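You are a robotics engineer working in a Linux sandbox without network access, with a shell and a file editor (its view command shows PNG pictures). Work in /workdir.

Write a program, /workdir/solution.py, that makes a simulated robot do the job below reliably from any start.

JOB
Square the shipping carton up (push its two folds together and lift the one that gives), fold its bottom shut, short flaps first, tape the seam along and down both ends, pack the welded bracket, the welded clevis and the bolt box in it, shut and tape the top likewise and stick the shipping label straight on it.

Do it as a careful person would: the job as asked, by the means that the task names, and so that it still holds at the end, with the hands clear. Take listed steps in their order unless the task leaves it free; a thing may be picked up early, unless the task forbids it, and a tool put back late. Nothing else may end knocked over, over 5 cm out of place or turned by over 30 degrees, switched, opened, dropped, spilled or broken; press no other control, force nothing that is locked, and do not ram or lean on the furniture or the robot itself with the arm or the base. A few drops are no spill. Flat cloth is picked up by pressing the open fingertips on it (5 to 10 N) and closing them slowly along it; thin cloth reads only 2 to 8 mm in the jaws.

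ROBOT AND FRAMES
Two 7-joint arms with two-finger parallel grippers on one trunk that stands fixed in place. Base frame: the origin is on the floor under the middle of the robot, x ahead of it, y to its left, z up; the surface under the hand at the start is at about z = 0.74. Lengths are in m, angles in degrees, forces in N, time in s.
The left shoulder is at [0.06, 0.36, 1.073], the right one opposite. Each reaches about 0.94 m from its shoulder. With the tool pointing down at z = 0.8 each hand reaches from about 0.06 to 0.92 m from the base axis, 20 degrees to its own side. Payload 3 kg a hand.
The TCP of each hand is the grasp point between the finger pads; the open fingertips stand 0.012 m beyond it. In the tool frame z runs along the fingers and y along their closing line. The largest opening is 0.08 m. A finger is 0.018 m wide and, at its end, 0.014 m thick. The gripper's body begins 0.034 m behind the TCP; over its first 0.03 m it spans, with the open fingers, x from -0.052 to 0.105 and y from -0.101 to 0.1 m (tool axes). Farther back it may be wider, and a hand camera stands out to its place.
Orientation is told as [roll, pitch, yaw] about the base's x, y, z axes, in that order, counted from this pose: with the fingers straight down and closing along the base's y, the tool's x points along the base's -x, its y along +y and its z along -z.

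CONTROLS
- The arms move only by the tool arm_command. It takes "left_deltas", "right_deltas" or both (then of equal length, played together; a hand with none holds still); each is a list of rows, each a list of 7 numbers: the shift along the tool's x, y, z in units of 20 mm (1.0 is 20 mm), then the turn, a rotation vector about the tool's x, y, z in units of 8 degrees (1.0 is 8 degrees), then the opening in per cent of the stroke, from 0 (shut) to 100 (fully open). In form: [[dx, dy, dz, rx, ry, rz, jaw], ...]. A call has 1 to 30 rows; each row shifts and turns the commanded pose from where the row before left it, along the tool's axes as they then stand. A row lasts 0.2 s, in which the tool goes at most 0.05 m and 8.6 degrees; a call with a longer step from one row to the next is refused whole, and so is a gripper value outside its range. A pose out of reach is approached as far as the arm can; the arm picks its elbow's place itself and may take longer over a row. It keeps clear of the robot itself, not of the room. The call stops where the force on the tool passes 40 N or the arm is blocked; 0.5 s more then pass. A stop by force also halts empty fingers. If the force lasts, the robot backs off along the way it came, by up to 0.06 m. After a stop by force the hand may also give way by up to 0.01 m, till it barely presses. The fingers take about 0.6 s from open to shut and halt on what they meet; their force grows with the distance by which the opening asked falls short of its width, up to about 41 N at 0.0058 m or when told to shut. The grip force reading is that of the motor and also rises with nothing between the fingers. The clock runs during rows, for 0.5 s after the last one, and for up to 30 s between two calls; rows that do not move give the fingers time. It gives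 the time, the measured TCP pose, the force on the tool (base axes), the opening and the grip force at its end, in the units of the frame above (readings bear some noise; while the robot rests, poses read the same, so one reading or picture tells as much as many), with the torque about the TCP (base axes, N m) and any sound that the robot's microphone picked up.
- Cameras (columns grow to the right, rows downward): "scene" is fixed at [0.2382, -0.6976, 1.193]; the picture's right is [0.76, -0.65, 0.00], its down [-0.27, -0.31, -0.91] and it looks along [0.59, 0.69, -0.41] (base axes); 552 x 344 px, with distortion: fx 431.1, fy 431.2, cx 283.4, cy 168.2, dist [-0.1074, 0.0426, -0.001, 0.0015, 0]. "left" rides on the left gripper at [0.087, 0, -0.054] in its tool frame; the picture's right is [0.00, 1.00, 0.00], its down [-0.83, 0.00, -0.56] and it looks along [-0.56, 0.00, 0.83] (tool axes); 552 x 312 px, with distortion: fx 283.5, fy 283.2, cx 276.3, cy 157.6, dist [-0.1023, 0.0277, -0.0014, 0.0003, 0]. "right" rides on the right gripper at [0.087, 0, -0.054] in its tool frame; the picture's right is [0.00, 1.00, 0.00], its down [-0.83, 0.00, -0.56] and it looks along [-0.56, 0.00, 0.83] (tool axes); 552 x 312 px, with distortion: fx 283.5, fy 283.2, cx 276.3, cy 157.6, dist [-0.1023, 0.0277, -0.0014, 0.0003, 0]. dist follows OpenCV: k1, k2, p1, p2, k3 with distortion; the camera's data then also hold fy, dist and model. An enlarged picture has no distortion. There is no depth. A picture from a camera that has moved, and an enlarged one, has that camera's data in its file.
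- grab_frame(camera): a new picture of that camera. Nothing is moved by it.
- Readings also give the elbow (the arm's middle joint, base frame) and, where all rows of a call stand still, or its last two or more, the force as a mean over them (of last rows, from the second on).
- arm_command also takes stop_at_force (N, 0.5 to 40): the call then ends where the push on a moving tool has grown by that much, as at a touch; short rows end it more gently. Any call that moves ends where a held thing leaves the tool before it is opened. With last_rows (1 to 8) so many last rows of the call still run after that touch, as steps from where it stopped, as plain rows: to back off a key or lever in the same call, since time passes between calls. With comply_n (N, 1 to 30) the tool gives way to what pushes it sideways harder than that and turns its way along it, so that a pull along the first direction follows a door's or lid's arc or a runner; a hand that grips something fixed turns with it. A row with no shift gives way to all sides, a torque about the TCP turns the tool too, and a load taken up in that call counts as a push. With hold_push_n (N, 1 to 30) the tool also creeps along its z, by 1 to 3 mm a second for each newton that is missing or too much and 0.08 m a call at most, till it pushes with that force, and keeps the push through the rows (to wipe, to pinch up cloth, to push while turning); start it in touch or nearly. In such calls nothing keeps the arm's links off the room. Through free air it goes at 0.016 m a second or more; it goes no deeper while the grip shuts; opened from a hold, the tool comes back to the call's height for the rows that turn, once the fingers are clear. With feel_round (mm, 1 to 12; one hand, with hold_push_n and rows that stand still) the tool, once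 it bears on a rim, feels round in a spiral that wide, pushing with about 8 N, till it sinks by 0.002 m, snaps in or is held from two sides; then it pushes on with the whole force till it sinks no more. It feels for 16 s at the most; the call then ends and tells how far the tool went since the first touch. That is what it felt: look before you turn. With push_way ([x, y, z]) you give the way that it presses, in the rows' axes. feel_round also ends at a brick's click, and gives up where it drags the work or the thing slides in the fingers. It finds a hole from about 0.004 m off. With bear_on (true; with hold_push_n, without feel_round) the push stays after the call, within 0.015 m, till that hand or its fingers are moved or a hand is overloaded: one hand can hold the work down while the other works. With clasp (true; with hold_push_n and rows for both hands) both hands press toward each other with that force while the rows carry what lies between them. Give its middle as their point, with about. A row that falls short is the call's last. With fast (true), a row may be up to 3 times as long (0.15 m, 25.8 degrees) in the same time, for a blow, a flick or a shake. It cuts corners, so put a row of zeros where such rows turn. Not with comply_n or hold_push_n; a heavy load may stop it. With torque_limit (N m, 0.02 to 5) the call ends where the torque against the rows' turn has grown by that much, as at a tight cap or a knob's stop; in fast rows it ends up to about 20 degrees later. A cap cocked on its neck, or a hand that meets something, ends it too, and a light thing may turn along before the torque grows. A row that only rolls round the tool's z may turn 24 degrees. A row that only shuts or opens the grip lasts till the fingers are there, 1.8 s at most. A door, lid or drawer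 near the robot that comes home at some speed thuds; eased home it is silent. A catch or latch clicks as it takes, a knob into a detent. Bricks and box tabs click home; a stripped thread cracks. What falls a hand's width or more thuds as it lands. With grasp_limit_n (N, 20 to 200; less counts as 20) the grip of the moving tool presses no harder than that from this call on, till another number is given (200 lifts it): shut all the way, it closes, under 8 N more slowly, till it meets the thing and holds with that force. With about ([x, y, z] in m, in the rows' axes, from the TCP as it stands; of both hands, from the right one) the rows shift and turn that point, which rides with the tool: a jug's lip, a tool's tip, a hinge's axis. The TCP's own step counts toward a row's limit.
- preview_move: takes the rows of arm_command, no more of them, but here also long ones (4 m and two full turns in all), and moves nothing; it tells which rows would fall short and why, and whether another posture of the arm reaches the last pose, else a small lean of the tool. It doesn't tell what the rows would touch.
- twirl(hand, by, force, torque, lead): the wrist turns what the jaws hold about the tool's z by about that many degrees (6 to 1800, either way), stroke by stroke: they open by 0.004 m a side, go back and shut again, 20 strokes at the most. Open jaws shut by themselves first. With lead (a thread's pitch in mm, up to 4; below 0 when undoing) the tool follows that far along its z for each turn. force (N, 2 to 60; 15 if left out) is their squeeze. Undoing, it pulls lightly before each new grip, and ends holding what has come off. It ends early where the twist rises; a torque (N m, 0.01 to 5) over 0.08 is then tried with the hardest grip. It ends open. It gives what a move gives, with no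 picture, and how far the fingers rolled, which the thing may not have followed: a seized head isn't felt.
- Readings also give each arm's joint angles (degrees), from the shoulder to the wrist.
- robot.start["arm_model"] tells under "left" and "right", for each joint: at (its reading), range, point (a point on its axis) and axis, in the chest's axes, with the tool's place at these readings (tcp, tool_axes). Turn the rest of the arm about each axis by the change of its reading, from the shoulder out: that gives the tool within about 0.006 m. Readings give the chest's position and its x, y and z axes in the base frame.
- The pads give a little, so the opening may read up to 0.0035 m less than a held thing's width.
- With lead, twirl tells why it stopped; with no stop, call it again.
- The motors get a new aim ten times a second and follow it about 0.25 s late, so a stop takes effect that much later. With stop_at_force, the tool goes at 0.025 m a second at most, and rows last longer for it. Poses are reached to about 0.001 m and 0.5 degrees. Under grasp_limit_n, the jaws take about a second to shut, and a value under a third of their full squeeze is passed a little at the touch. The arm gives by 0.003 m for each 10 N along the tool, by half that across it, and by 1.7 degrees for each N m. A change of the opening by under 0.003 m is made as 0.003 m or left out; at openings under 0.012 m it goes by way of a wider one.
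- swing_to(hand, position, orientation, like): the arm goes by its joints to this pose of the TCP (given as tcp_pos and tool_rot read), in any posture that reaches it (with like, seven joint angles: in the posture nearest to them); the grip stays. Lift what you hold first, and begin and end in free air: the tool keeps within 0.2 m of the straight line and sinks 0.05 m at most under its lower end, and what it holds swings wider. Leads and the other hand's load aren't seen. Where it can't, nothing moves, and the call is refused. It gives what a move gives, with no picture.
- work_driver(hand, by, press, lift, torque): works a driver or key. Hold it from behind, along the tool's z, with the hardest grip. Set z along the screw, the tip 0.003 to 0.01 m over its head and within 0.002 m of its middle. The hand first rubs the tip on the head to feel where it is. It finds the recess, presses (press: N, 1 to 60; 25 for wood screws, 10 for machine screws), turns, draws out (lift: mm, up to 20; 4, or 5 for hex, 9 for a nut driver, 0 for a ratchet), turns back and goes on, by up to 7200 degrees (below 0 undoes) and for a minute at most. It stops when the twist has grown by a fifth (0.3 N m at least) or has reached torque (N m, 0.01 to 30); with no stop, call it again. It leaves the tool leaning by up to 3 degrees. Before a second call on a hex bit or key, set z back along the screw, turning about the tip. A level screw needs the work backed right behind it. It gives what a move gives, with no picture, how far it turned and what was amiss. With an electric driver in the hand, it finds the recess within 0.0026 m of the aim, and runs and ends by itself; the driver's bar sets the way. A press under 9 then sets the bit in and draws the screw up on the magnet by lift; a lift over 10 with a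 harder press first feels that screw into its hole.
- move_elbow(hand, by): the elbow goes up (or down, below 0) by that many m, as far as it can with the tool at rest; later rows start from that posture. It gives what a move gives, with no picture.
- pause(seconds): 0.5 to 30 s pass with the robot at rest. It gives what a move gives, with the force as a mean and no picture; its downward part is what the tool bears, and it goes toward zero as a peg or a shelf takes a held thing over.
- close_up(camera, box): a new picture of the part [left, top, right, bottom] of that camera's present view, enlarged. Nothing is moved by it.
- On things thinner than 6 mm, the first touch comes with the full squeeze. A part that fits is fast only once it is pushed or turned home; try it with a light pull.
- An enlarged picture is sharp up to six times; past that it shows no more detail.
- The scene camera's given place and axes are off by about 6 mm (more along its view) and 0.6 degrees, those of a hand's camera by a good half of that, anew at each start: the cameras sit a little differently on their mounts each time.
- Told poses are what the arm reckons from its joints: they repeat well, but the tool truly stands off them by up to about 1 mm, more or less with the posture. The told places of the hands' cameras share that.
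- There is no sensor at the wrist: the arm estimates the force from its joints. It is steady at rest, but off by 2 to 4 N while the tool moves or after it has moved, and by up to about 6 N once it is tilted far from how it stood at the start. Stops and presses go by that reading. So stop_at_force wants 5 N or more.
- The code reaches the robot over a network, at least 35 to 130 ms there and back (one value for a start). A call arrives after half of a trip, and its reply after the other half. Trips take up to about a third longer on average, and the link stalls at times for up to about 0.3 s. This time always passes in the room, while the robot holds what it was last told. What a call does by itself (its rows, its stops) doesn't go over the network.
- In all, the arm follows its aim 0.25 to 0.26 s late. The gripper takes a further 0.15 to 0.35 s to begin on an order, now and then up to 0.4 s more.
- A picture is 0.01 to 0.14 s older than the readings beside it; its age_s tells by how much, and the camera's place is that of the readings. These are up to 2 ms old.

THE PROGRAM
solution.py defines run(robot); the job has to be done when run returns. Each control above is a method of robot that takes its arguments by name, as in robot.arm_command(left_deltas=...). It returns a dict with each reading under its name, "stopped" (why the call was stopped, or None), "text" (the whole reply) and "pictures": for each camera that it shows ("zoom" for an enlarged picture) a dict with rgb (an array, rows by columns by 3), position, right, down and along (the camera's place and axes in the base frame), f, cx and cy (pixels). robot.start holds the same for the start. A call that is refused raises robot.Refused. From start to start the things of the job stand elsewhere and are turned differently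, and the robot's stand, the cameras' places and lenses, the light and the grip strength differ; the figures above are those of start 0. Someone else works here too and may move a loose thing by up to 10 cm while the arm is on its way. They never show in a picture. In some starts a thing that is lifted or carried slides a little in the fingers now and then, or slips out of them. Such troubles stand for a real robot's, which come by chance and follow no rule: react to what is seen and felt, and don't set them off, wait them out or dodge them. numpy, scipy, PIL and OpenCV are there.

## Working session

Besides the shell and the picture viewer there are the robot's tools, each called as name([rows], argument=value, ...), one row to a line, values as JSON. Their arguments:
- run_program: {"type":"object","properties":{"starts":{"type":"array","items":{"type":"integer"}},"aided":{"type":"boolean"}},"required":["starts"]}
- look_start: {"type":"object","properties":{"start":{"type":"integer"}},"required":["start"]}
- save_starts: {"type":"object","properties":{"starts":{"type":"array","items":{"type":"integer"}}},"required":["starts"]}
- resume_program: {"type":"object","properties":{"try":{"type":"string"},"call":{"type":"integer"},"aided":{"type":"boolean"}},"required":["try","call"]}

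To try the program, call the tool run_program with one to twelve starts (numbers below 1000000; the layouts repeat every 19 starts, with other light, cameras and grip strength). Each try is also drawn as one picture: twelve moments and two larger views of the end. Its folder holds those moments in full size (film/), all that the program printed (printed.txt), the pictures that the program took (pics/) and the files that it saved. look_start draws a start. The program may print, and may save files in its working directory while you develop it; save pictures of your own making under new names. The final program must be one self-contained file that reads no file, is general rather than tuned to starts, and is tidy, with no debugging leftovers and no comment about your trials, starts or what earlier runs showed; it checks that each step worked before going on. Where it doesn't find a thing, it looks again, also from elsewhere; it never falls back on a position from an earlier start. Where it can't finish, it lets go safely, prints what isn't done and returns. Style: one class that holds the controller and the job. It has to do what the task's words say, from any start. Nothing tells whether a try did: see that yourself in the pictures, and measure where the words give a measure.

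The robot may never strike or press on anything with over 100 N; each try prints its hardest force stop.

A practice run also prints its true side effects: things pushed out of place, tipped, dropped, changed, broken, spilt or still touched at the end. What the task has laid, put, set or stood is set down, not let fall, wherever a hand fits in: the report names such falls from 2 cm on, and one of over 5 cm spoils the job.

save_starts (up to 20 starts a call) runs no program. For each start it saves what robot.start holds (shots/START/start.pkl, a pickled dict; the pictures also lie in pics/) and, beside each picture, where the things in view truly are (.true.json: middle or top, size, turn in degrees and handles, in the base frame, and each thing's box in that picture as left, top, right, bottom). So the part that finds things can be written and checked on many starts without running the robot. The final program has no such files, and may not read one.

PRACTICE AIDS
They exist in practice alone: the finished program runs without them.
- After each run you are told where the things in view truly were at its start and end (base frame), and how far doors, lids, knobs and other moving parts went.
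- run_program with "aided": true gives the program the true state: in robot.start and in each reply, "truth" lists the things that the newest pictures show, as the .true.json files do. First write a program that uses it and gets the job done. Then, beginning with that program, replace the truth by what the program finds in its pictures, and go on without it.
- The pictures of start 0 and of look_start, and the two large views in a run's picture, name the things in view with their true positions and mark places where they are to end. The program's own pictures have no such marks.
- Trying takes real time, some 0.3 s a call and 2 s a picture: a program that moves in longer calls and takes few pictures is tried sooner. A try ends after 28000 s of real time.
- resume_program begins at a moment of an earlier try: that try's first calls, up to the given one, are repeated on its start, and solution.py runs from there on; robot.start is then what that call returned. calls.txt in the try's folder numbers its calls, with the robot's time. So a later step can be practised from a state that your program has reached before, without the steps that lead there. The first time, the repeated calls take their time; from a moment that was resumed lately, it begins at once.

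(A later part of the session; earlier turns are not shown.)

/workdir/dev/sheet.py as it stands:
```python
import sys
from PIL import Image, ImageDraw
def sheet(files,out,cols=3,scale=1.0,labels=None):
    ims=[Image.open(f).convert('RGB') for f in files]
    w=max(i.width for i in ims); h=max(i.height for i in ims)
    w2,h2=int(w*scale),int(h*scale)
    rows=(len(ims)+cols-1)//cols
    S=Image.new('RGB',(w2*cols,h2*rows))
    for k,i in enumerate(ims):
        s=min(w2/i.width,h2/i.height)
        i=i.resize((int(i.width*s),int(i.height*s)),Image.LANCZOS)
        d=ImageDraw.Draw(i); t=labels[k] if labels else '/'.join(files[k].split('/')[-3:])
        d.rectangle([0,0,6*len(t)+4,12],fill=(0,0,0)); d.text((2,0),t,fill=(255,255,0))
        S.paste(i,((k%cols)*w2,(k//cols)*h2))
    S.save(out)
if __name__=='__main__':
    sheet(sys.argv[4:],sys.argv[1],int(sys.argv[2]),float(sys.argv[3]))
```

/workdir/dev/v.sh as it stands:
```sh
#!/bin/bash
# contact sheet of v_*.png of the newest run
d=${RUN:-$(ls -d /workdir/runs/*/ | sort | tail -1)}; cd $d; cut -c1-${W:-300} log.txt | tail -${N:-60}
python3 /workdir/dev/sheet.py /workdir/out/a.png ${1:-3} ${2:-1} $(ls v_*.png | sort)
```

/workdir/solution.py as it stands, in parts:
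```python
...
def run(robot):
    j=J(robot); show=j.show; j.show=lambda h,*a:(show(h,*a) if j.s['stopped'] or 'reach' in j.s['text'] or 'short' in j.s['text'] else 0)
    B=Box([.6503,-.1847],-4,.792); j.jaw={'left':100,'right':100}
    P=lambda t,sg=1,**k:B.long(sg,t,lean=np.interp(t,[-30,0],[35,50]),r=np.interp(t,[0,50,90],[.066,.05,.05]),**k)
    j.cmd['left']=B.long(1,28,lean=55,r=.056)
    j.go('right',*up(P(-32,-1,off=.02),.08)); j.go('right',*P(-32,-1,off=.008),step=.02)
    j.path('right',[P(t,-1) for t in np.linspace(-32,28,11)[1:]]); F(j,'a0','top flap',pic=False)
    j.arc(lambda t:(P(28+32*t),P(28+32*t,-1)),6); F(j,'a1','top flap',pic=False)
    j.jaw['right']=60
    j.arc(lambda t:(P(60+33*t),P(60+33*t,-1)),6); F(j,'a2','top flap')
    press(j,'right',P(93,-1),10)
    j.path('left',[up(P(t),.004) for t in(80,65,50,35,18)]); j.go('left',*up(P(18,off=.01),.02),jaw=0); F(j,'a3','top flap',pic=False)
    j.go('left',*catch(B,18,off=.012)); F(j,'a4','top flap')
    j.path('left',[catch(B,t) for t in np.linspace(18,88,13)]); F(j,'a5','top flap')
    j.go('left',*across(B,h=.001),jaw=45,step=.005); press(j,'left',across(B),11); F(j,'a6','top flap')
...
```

```bash
cd /workdir; N=70 W=250 dev/v.sh 3 0.75 | sed 's/ top flap//g'; tail -2 runs/044_start0/calls.txt
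```

```text
a0 573.1 [-2.2, 3.6, 2.6] [-2.1, -4.1, 5.5]   back 32.2; front 29.8; right 84.7; left 85.2; 
       [0.645, -0.261, 0.792] 176.0 90
a1 574.9 [-2.4, 3.7, 3.6] [-0.9, -4.7, 2.0]   front 60.9; back 60.5; right 87.9; left 87.9; 
       [0.645, -0.261, 0.792] 176.0 90
a2 576.8 [-3.6, 3.0, 5.8] [-1.6, -3.2, 7.6]   front 90.0; back 88.2; right 89.7; left 89.7; 
       [0.645, -0.261, 0.792] 176.0 90
a3 581.4 [-4.0, 1.0, 3.2] [-0.5, -2.6, 9.2]   front 90.3; back 21.4; right 90.0; left 90.0; 
       [0.645, -0.261, 0.792] 176.0 90
a4 583.8 [-1.0, 2.0, 2.0] [-0.5, -1.9, 9.8]   front 90.3; right 90.0; left 90.0; back 21.4; 
       [0.645, -0.261, 0.792] 176.0 90
a5 587.2 [0.9, 3.3, 2.9] [-0.7, -2.5, 9.6]   front 90.3; right 90.0; back 87.2; left 90.0; 
       [0.645, -0.261, 0.792] 176.0 90
a6 590.5 [-2.2, 5.1, 9.2] [-0.3, -2.4, 8.6]   right 90.0; front 90.3; back 90.3; left 90.0; 
       [0.645, -0.261, 0.792] 176.0 90
a7 592.7 [-2.1, 5.1, 9.1] [-1.6, -2.2, -0.2]   right 90.0; front 90.3; back 90.3; left 90.0; 
       [0.645, -0.261, 0.792] 176.0 90
[ 0.6503 -0.1847  0.7905] -4.0
gun t=599.6 r p=695.0 -480.1 769.4 e=0.2 -0.1 0.4 r=-0 0 10 er=-0.2 0.3 0.3 F=-1.5 -0.1 -0.7 T=0.03 0.05 0.02 w=22.0 g=41.3 q=-16 43 6 103 -7 35 -16
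b t=606.4 r p=794.9 -293.8 1120.1 e=0.5 1.2 -0.6 r=88 85 -6 er=-0.2 -0.1 -0.0 F=-1.8 -2.6 -2.4 T=0.01 0.28 -0.29 w=22.0 g=40.2 q=-26 44 23 74 73 88 60
near 611.1 at 133.0 -70.9 F -2.1 -2.7 L [-1.9, 5.9, 9.2] [] [-13.  71.  22.  50.  71.  82.  73.]
touch 612.2 at 121.4 -69.4 F 5.0 -1.7 L [-2.6, 5.8, 9.6] ['heard: rip'] [-16.  64.  23.  61.  72.  80.  66.]
wall 613.7 at 120.9 -49.6 F 5.2 -1.9 L [-2.7, 5.8, 9.7] ['heard: rip, snap, rip'] [-16.  62.  23.  62.  72.  80.  68.]
wall 615.0 at 120.8 -24.9 F 4.7 -2.0 L [-2.5, 5.5, 9.6] [] [-16.  59.  24.  64.  72.  80.  69.]
wall 616.2 at 119.9 -0.9 F 5.4 -1.0 L [-3.0, 5.9, 10.0] ['heard: rip'] [-17.  57.  24.  64.  72.  80.  71.]
edge 618.6 at 113.3 9.5 F 0.5 0.2 L [-2.4, 5.3, 9.3] [] [-17.  56.  24.  65.  73.  80.  72.]
top 619.9 at 88.7 12.0 F 1.1 5.6 L [-2.2, 5.1, 9.4] ['heard: rip'] [-20.  50.  25.  76.  75.  79.  67.]
top 621.9 at 48.5 12.1 F -0.5 8.2 L [-2.3, 5.3, 9.5] ['heard: rip'] [-23.  40.  27.  91.  78.  78.  58.]
top 624.2 at -0.8 12.0 F 0.8 6.6 L [-1.4, 4.8, 8.7] ['heard: rip'] [-27.  30.  29. 108.  82.  79.  47.]
b1 624.2 [-1.4, 4.8, 8.7] [0.5, -4.0, 6.6]   right 90.0; front 90.3; back 90.3; left 90.0; 
       [0.645, -0.262, 0.792] 176.0 90
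b2 625.6 [-1.1, 2.4, 0.0] [0.4, -4.0, 7.0]   right 90.0; front 90.3; back 90.3; left 90.0; 
       [0.645, -0.262, 0.792] 176.0 90
b3 631.5 [-7.9, 3.5, 13.6] [-0.5, -2.7, 5.0]   back 90.3; front 90.3; right 90.0; left 90.0; 
       [0.645, -0.262, 0.792] 176.0 90
top 634.3 at -51.0 11.7 F 0.3 7.7 L [-7.0, 2.8, 13.4] ['heard: rip'] [-31.  16.  30. 125.  86.  83.  31.]
top 637.5 at -111.4 11.2 F -3.2 7.5 L [-6.6, 2.5, 13.5] ['heard: rip, rip'] [-32.   2.  30. 143.  90.  88.  16.]
edge 641.8 at -133.2 -19.0 F 0.6 -1.4 L [-7.9, 3.7, 15.0] [] [-31.  -2.  29. 160.  92.  90. -26.]
in 642.8 at -126.2 -22.7 F -7.5 0.4 L [-5.5, 2.1, 13.9] ['heard: rip'] [-31.   0.  29. 158.  91.  89. -24.]
down 644.3 at -125.0 -62.8 F -6.6 -0.8 L [-5.3, 2.0, 13.7] ['heard: rip, snap, rip'] [-30.  10.  28. 156.  89.  85. -30.]
cut41 645.9 at -125.9 -58.5 F -5.0 -2.4 L [-5.1, 1.9, 13.3] ['heard: snap'] [-30.   8.  28. 154.  89.  86. -21.]
cut33 647.3 at -129.8 -55.5 F -9.0 3.3 L [-4.9, 1.7, 13.1] [] [-30.   8.  28. 151.  89.  86.  -9.]
away 648.8 at -160.3 -48.3 F -0.3 -1.8 L [-5.3, 2.1, 13.5] [] [-30.   2.  28. 157.  91.  89. -11.]
away 652.8 at -169.2 52.1 F -0.4 -1.5 L [-5.3, 2.0, 13.3] [] [-29.  -9.  26. 148.  93.  93.  31.]
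c1 656.6 [-3.2, 2.2, 0.1] [-0.2, -3.6, -1.6]   back 90.3; front 90.3; right 90.0; left 90.0; 
       [0.646, -0.262, 0.792] 176.0 90
    {'name': 'shipping label', 'centre': [0.82, 0.14, 0.815], 'size': [0.076, 0.114, 0.0], 'yaw': -90.0, 'tilt': 0, 'foot_top_z': [0.814, 0.816]}
    {'name': 'label feeder', 'centre': [0.846, 0.14, 0.777], 'size': [0.12, 0.118, 0.075], 'yaw': -90.0, 'tilt': 0, 'foot_top_z': [0.74, 0.815]}
482 683.9 s arm_command
483 684.0 s grab_frame
```

View /workdir/out/a.png

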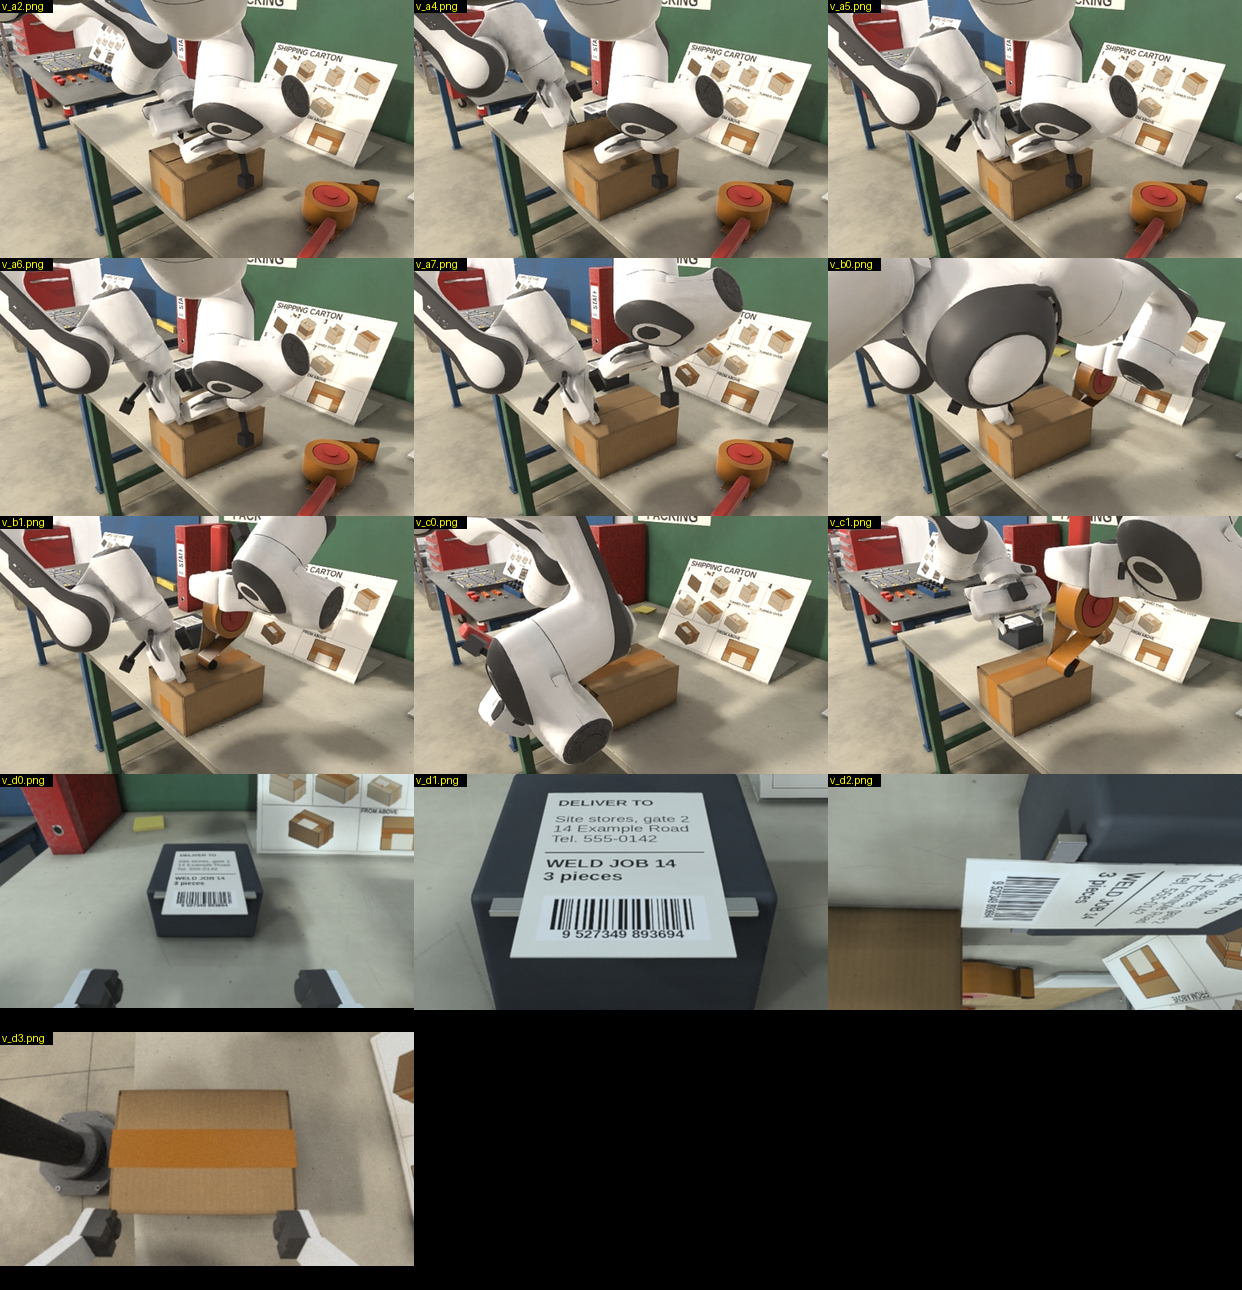

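```bash
cd /workdir; ls; ls runs | tail -5
```

```text
dev
out
pics
runs
shots
solution.py
start0
040_start0
041_start0
042_start0
043_start0
044_start0
```

```bash
cd /workdir; cat dev/lib0.py; cat dev/mk.sh dev/v.sh
```

```text
import numpy as np, pickle, json, cv2
from PIL import Image
from scipy.spatial.transform import Rotation as Rot
np.set_printoptions(precision=4,suppress=True,linewidth=160)
R0=np.diag([-1.,1,-1])
def rpy(r): return Rot.from_euler('xyz',r,degrees=True).as_matrix()@R0
def unit(v): v=np.array(v,float); return v/np.linalg.norm(v)
def frame(z,y):
    z=unit(z); y=np.array(y,float); y=unit(y-z*(y@z)); return np.column_stack([np.cross(y,z),y,z])
def rot(axis,deg): return Rot.from_rotvec(unit(axis)*np.radians(deg)).as_matrix()
CAM_P=np.array([0.087,0,-0.054]); CAM_R=np.array([[0,1,0],[-0.8276,0,-0.5613],[-0.5613,0,0.8276]]).T
class J:
    def __init__(s,robot):
        s.r=robot; s.s=robot.start; s.jaw={h:100*s.s[h+'_width']/.08 for h in('left','right')}
        for h in s.jaw:
            if s.s[h+'_gripper_force']>10: s.jaw[h]=0
            s.jaw[h]=float(np.clip(s.jaw[h],0,100))
        s.cmd={h:s.pose(h) for h in s.jaw}; s.f=open('log.txt','w')
    def log(s,*a,**k): print(*a,file=s.f,flush=True,**k)
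    def pose(s,h): return np.array(s.s[h+'_tcp_pos']),rpy(s.s[h+'_tool_rot'])
    def rows(s,h,way,jaw=None,step=.04,turn=8):
        p0,Ra=s.cmd[h]; rows=[]
        if jaw is not None: s.jaw[h]=jaw
        for p,R in way:
            p=p0 if p is None else np.array(p,float); R=Ra if R is None else R
            rv=Rot.from_matrix(Ra.T@R).as_rotvec()
            n=int(max(1,np.ceil(np.linalg.norm(p-p0)/step-1e-6),np.ceil(np.degrees(np.linalg.norm(rv))/turn-1e-6)))
            Rc=Ra
            for i in range(n):
                rows.append([float(v) for v in [*(Rc.T@(p-p0)/n/.02),*(np.degrees(rv)/n/8),s.jaw[h]]])
                Rc=Rc@Rot.from_rotvec(rv/n).as_matrix()
            p0,Ra=p,R
        s.cmd[h]=(p0,Ra)
        return rows
    def show(s,h,tag=''):
        d=s.s; e=1000*(s.pose(h)[0]-s.cmd[h][0]); er=np.degrees(Rot.from_matrix(s.pose(h)[1]@s.cmd[h][1].T).as_rotvec())
        f=lambda v,n=1:' '.join(f'{x:.{n}f}' for x in v)
        s.log(f"{tag} t={d['time_s']} {h[0]} p={f(np.array(d[h+'_tcp_pos'])*1000)} e={f(e)} r={f(d[h+'_tool_rot'],0)} er={f(er)} F={f(d[h+'_force'])} T={f(d[h+'_ft_torque'],2)} w={d[h+'_width']*1000:.1f} g={d[h+'_gripper_force']} q={f(d[h+'_joint angles'],0)}", *[l[:150] for l in d['text'].split('\n') if not l.startswith(('left_','right_','time_s','chest','left joints','right joints'))])
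    def both(s,wl,wr,jl=None,jr=None,tag='',**k):
        A=s.rows('left',wl,jl,1,99); B=s.rows('right',wr,jr,1,99)
        for i in range(0,len(A),30):
            s.s=s.r.arm_command(left_deltas=A[i:i+30],right_deltas=B[i:i+30],**k)
            if s.s['stopped']: s.cmd={h:s.pose(h) for h in s.cmd}; break
        s.show('left',tag); s.show('right',tag); return s.s['stopped']
    def by(s,h,d,R=None,**k): return s.go(h,s.cmd[h][0]+d,R,**k)
    def path(s,h,way,jaw=None,step=.04,turn=8,tag='',**k):
        rows=s.rows(h,way,jaw,step,turn)
        for i in range(0,len(rows),30):
            s.s=s.r.arm_command(**{h+'_deltas':rows[i:i+30]},**k)
            if s.s['stopped']: s.cmd[h]=s.pose(h); break
        if 'out of reach' in s.s['text'] or 'hold_push_n' in k or 'comply_n' in k: s.cmd[h]=s.pose(h)
        s.show(h,tag); return s.s['stopped']
    def go(s,h,p=None,R=None,**k): return s.path(h,[(p,R)],**k)
    def grip(s,h,jaw,**k): return s.go(h,jaw=jaw,tag='grip',**k)
    def swing(s,h,p,R,like=None):
        o=Rot.from_matrix(R@R0.T).as_euler('xyz',degrees=True)
        k={} if like is None else dict(like=[float(v) for v in like])
        s.s=s.r.swing_to(hand=h,position=[float(v) for v in p],orientation=[float(v) for v in o],**k); s.cmd[h]=s.pose(h); s.show(h,'swing')
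    def save(s,p,name):
        Image.fromarray(p['rgb']).save(name+'.png')
        json.dump({k:(v.tolist() if hasattr(v,'tolist') else v) for k,v in p.items() if k!='rgb'},open(name+'.json','w'))
    def zoom(s,cam,box,name):
        r=s.r.close_up(camera=cam,box=[int(b) for b in box]); s.save(r['pictures']['zoom'],'v_'+name); s.last=r; return r['pictures']['zoom']
    def pic(s,cam,name):
        r=s.r.grab_frame(camera=cam); s.save(r['pictures'][cam],'v_'+name); s.last=r; return r['pictures'][cam]
    def truth(s,*names,short=False):
        for t in s.last.get('truth',[]):
            if any(n in t['name'] for n in names):
                if short and 'now' in t: s.log(t['name'].replace('shipping carton ',''),t['now'],end='; ')
                else: s.log('   ',{k:v for k,v in t.items() if k!='box'})
        if short: s.log()
    def look_pose(s,eye,at,right):
        a=unit(np.array(at)-eye); r=np.array(right,float); r=unit(r-a*(a@r)); C=np.column_stack([r,np.cross(a,r),a])
        R=C@CAM_R.T; return np.array(eye)-R@CAM_P,R
    def zoom_at(s,cam,at,size,name):
        if cam=='scene': c=s.r.start['pictures']['scene'] if 'scene' in s.r.start.get('pictures',{}) else s.pic('scene','sc'); P,C,f,cx,cy=c['position'],np.column_stack([c['right'],c['down'],c['along']]),c['f'],c['cx'],c['cy']; H=344
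        else:
            p,R=s.pose(cam); P=p+R@CAM_P; C=R@CAM_R; f,cx,cy=283.5,276,157;H=312
        v=C.T@(np.array(at)-P); x=v[:2]/v[2]; x=x*(1-0.1*(x@x)); u,w=f*x[0]+cx,f*x[1]+cy; hw=f*size/v[2]/2; hh=hw*H/552
        return s.zoom(cam,[max(0,u-hw),max(0,w-hh),min(552,u+hw),min(H,w+hh)],name)
    def T(s,name): return next((t for t in s.last.get('truth',[]) if t['name']==('shipping carton '+name).strip()),None)
    def arc(s,f,n,**k):
        w=[f(i/n) for i in range(1,n+1)]; return s.both([a for a,b in w],[b for a,b in w],**k)
    def move2(s,a,b,step=.04,**k):
        A,B=s.cmd['left'],s.cmd['right']
        rv=lambda R1,R2: Rot.from_matrix(R2@R1.T).as_rotvec()
        ra,rb=rv(A[1],a[1]),rv(B[1],b[1])
        n=int(np.ceil(max(np.linalg.norm(a[0]-A[0])/step,np.linalg.norm(b[0]-B[0])/step,np.linalg.norm(ra)/.14,np.linalg.norm(rb)/.14,1e-3)))
        return s.arc(lambda t:((A[0]+(a[0]-A[0])*t,Rot.from_rotvec(ra*t).as_matrix()@A[1]),(B[0]+(b[0]-B[0])*t,Rot.from_rotvec(rb*t).as_matrix()@B[1])),n,**k)
    def ang(s,*n):
        s.last=s.r.grab_frame(camera="scene"); s.truth(*n,short=True)
def clasp(c,gap,ang,beta=42):
    b=np.radians(beta); out=[]
    for sg in(1,-1):
        n=np.array([0,sg,0.]); up=np.array([0,0,1.]); z=-n*np.cos(b)-up*np.sin(b); x=n*np.sin(b)-up*np.cos(b); Q=rot([0,1,0],ang)
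        out.append((np.array(c)+n*(gap+.015)+Q@up*.001,Q@np.column_stack([x,np.cross(z,x),z])))
    return out
def counter():
    import fcntl
    with open('/workdir/out/counter','r+') as f:
        fcntl.flock(f,fcntl.LOCK_EX); n=int(f.read()); f.seek(0); f.write(str(n+1)); return n
def shortflap(c,zh,s,h,g=25):
    out=[]
    for sg,yaw in((1,-g),(-1,180-g)):
        R=rpy([0,0,yaw]); inw=np.array([0,-sg,0.]); f=R[:,1]*np.sign(R[:,1]@inw)*.047; w=np.array([np.sign(R[0,0]),0,0])
        tip=np.array([c[0],c[1],zh+h])-inw*(.110-s); p=tip+[0,0,.012]-inw*(f@inw)-.004*w
        out.append((p,R))
    return out
def longflap(c,zh,th,r=.055,beta=50,extra=0,half=.073):
    b=np.radians(beta); t=np.radians(th); out=[]; up=np.array([0,0,1.])
    for sg in(1,-1):
        n=np.array([0,sg,0.]); z=-n*np.cos(b)-up*np.sin(b); x=n*np.sin(b)-up*np.cos(b)
        m=n*np.cos(t)+up*np.sin(t); d=-n*np.sin(t)+up*np.cos(t)
        out.append((np.array([c[0],c[1],zh])+n*half+r*d+m*(.002+extra+.012*np.cos(t-b)+.009*abs(np.sin(t-b))),np.column_stack([x,np.cross(z,x),z])))
    return out
UP=np.array([0,0,1.])
def az(a): return np.array([np.cos(np.radians(a)),np.sin(np.radians(a)),0])
def hand(cam_az,lean=0):
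    x=az(cam_az); return rot(np.cross(UP,x),lean)@np.column_stack([x,np.cross(-UP,x),-UP])
def touch(R,point,m,side=0,half=.04):
    """TCP such that the fingertip(s) just touch a plane through point with outer normal m"""
    n=R.T@m; c=np.array([-.009*np.tanh(n[0]*8),side*(half+.007)-(.007*np.tanh(n[1]*8) if side else 0),.012]); return point-R@c,R
class Box:
    def __init__(s,c,a,zw): s.c=np.array([c[0],c[1],zw]); s.a=a; s.e1=az(a); s.e2=az(a+90)
    def at(s,x,y,h=0): return s.c+s.e1*x+s.e2*y+UP*(.051+h)
    def short(s,sg,th,r=.05,off=0,lean=15,g=22,lat=.012):
        t=np.radians(th); n=s.e1*sg; m=n*np.cos(t)+UP*np.sin(t); d=-n*np.sin(t)+UP*np.cos(t); R=hand(s.a+g-90*sg,lean)
        return touch(R,s.at(sg*.108,sg*lat,-.004)+r*d+m*(.002+off),m,-np.sign(R[:,1]@n))
    def long(s,sg,th,r=.055,off=0,lean=50,x=0):
        t=np.radians(th); n=s.e2*sg; m=n*np.cos(t)+UP*np.sin(t); d=-n*np.sin(t)+UP*np.cos(t)
        return touch(hand(s.a+90*sg,lean),s.at(x,sg*.073)+r*d+m*(.002+off),m)
def up(P,h): return P[0]+UP*h,P[1]
def boxof(j,zw=.866):
    f=j.T(''); a=(f['yaw']+90)%180-90; n=az(a+90); c=np.array(f['centre']); return Box(c+n*.0735*(1 if (np.array([.65,-.17,0])-c)@n>0 else -1),a,zw)
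def F(j,tag,*n,pic=True):
    j.log(tag,j.s['time_s'],j.s['left_force'],j.s['right_force'],j.s['stopped'] or '','REACH' if 'reach' in j.s['text'] else '',end=' '); j.pic('scene',tag) if pic else setattr(j,'last',j.r.grab_frame(camera='scene')); j.truth(*(n or ['bottom flap']),short=True)
    t=j.T(''); t and j.log('      ',t['centre'],t['yaw'],t.get('tilt'))
    assert not j.s['stopped']
def gunpose(B,x,h,gam,y=0):
    g=np.radians(gam); X=np.cos(g)*UP-np.sin(g)*B.e1; R=np.column_stack([X,np.cross(B.e2,X),B.e2])
    return B.at(x,y,h+.002)-R@np.array([-.195,-.0335,0]),R
def jawpath(j,h,way,**k):
    rows=[]
    for p,R,jaw in way: rows+=j.rows(h,[(p,R)],jaw)
    j.s=j.r.arm_command(**{h+'_deltas':rows},**k)
    if j.s['stopped']: j.cmd[h]=j.pose(h)
def hold(B,th,x=-.07,r=.055,off=0,lean=25,cross=60):
    t=np.radians(th); R=hand(B.a+cross+90,lean); y=.073-r*np.sin(t)+.002*np.cos(t); h=r*np.cos(t)+.002*np.sin(t)+off
    half=min(.04,(y+.003)/np.sin(np.radians(cross)))
    return B.at(x,0,h)-R@np.array([.009,0,.012]),R,half/.04*100
def gunpush(B,x,h,gam,ang,F=8,pt=(-.195,-.0335)):
    n=np.array([np.cos(np.radians(ang)),np.sin(np.radians(ang))]); g=np.radians(gam); X=np.array([-np.sin(g),np.cos(g)]); Y=np.array([np.cos(g),np.sin(g)])
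    r=pt[0]*X+pt[1]*Y; rp=np.array([-r[1],r[0]]); d=(.00042*n+.022*rp*(rp@n))*F
    q=np.array([x,h])-d-r+(-.195*X-.0335*Y)
    return gunpose(B,q[0],q[1],gam)
def flipposes(c,a,phi,beta,gap):
    e2=az(a+90); out=[]; b=np.radians(beta); d=rot(e2,-phi)@UP
    for sg in(1,-1):
        n=sg*e2; z=-n*np.cos(b)-d*np.sin(b); x=-(n*np.sin(b)-d*np.cos(b)); R=np.column_stack([x,np.cross(z,x),z])
        out.append(touch(R,np.array(c)+n*gap,n))
    return out
def spread(B,sg,s,r=.058,off=0,lean=15):
    t=np.radians(s); n=B.e2*sg; d=n*np.sin(t)+UP*np.cos(t); m=-n*np.cos(t)+UP*np.sin(t)
    return touch(hand(B.a+90*sg,lean),B.at(0,sg*.075)+r*d+m*(.002+off),m)
def lift(B,sg,s,off=0,lean=35):
    """finger side against the edge of a long flap that stands s degrees outward"""
    t=np.radians(s); n=B.e2*sg; R=hand(B.a+90*sg,lean); edge=B.at(0,sg*.0755)+.075*(n*np.sin(t)+UP*np.cos(t))
    if s<lean: return B.long(sg,-s,r=.066,off=off+.002,lean=lean)
    return edge+n*off-R@np.array([-.009,0,.003]),R
def short1(B,sg,th,off=0):
    t=np.radians(th); n=B.e1*sg; m=n*np.cos(t)+UP*np.sin(t); d=-n*np.sin(t)+UP*np.cos(t); r=np.interp(th,[0,50,90],[.066,.05,.05])
    return touch(hand(B.a+180),B.at(sg*.109,-.025,-.004)+r*d+m*(.002+off),m)
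def catch(B,th,x=-.07,off=0):
    t=np.radians(th); n=B.e2; m=n*np.cos(t)+UP*np.sin(t); d=-n*np.sin(t)+UP*np.cos(t); R=hand(B.a+150,25)
    return touch(R,B.at(x,.075)+.055*d+m*(.002+off),m,np.sign(R[:,1]@n),0)
def across(B,x=-.075,h=0): 
    R=hand(B.a+150,25); return B.at(x,0,.002+h)-R@np.array([.009,0,.012]),R
def press(j,h,P,F,lim=.012):
    d=0; f0=j.s[h+'_force'][2]*0
    for k in range(3):
        f=j.s[h+'_force'][2]-f0
        if abs(f-F)<2: break
        d=np.clip(d+(F-f)/2400,-lim,lim); j.go(h,*up(P,-d),step=.003)
    return d
#!/bin/bash
# usage: mk.sh < experiment
cat /workdir/dev/lib0.py - > /workdir/solution.py
#!/bin/bash
# contact sheet of v_*.png of the newest run
d=${RUN:-$(ls -d /workdir/runs/*/ | sort | tail -1)}; cd $d; cut -c1-${W:-300} log.txt | tail -${N:-60}
python3 /workdir/dev/sheet.py /workdir/out/a.png ${1:-3} ${2:-1} $(ls v_*.png | sort)
```

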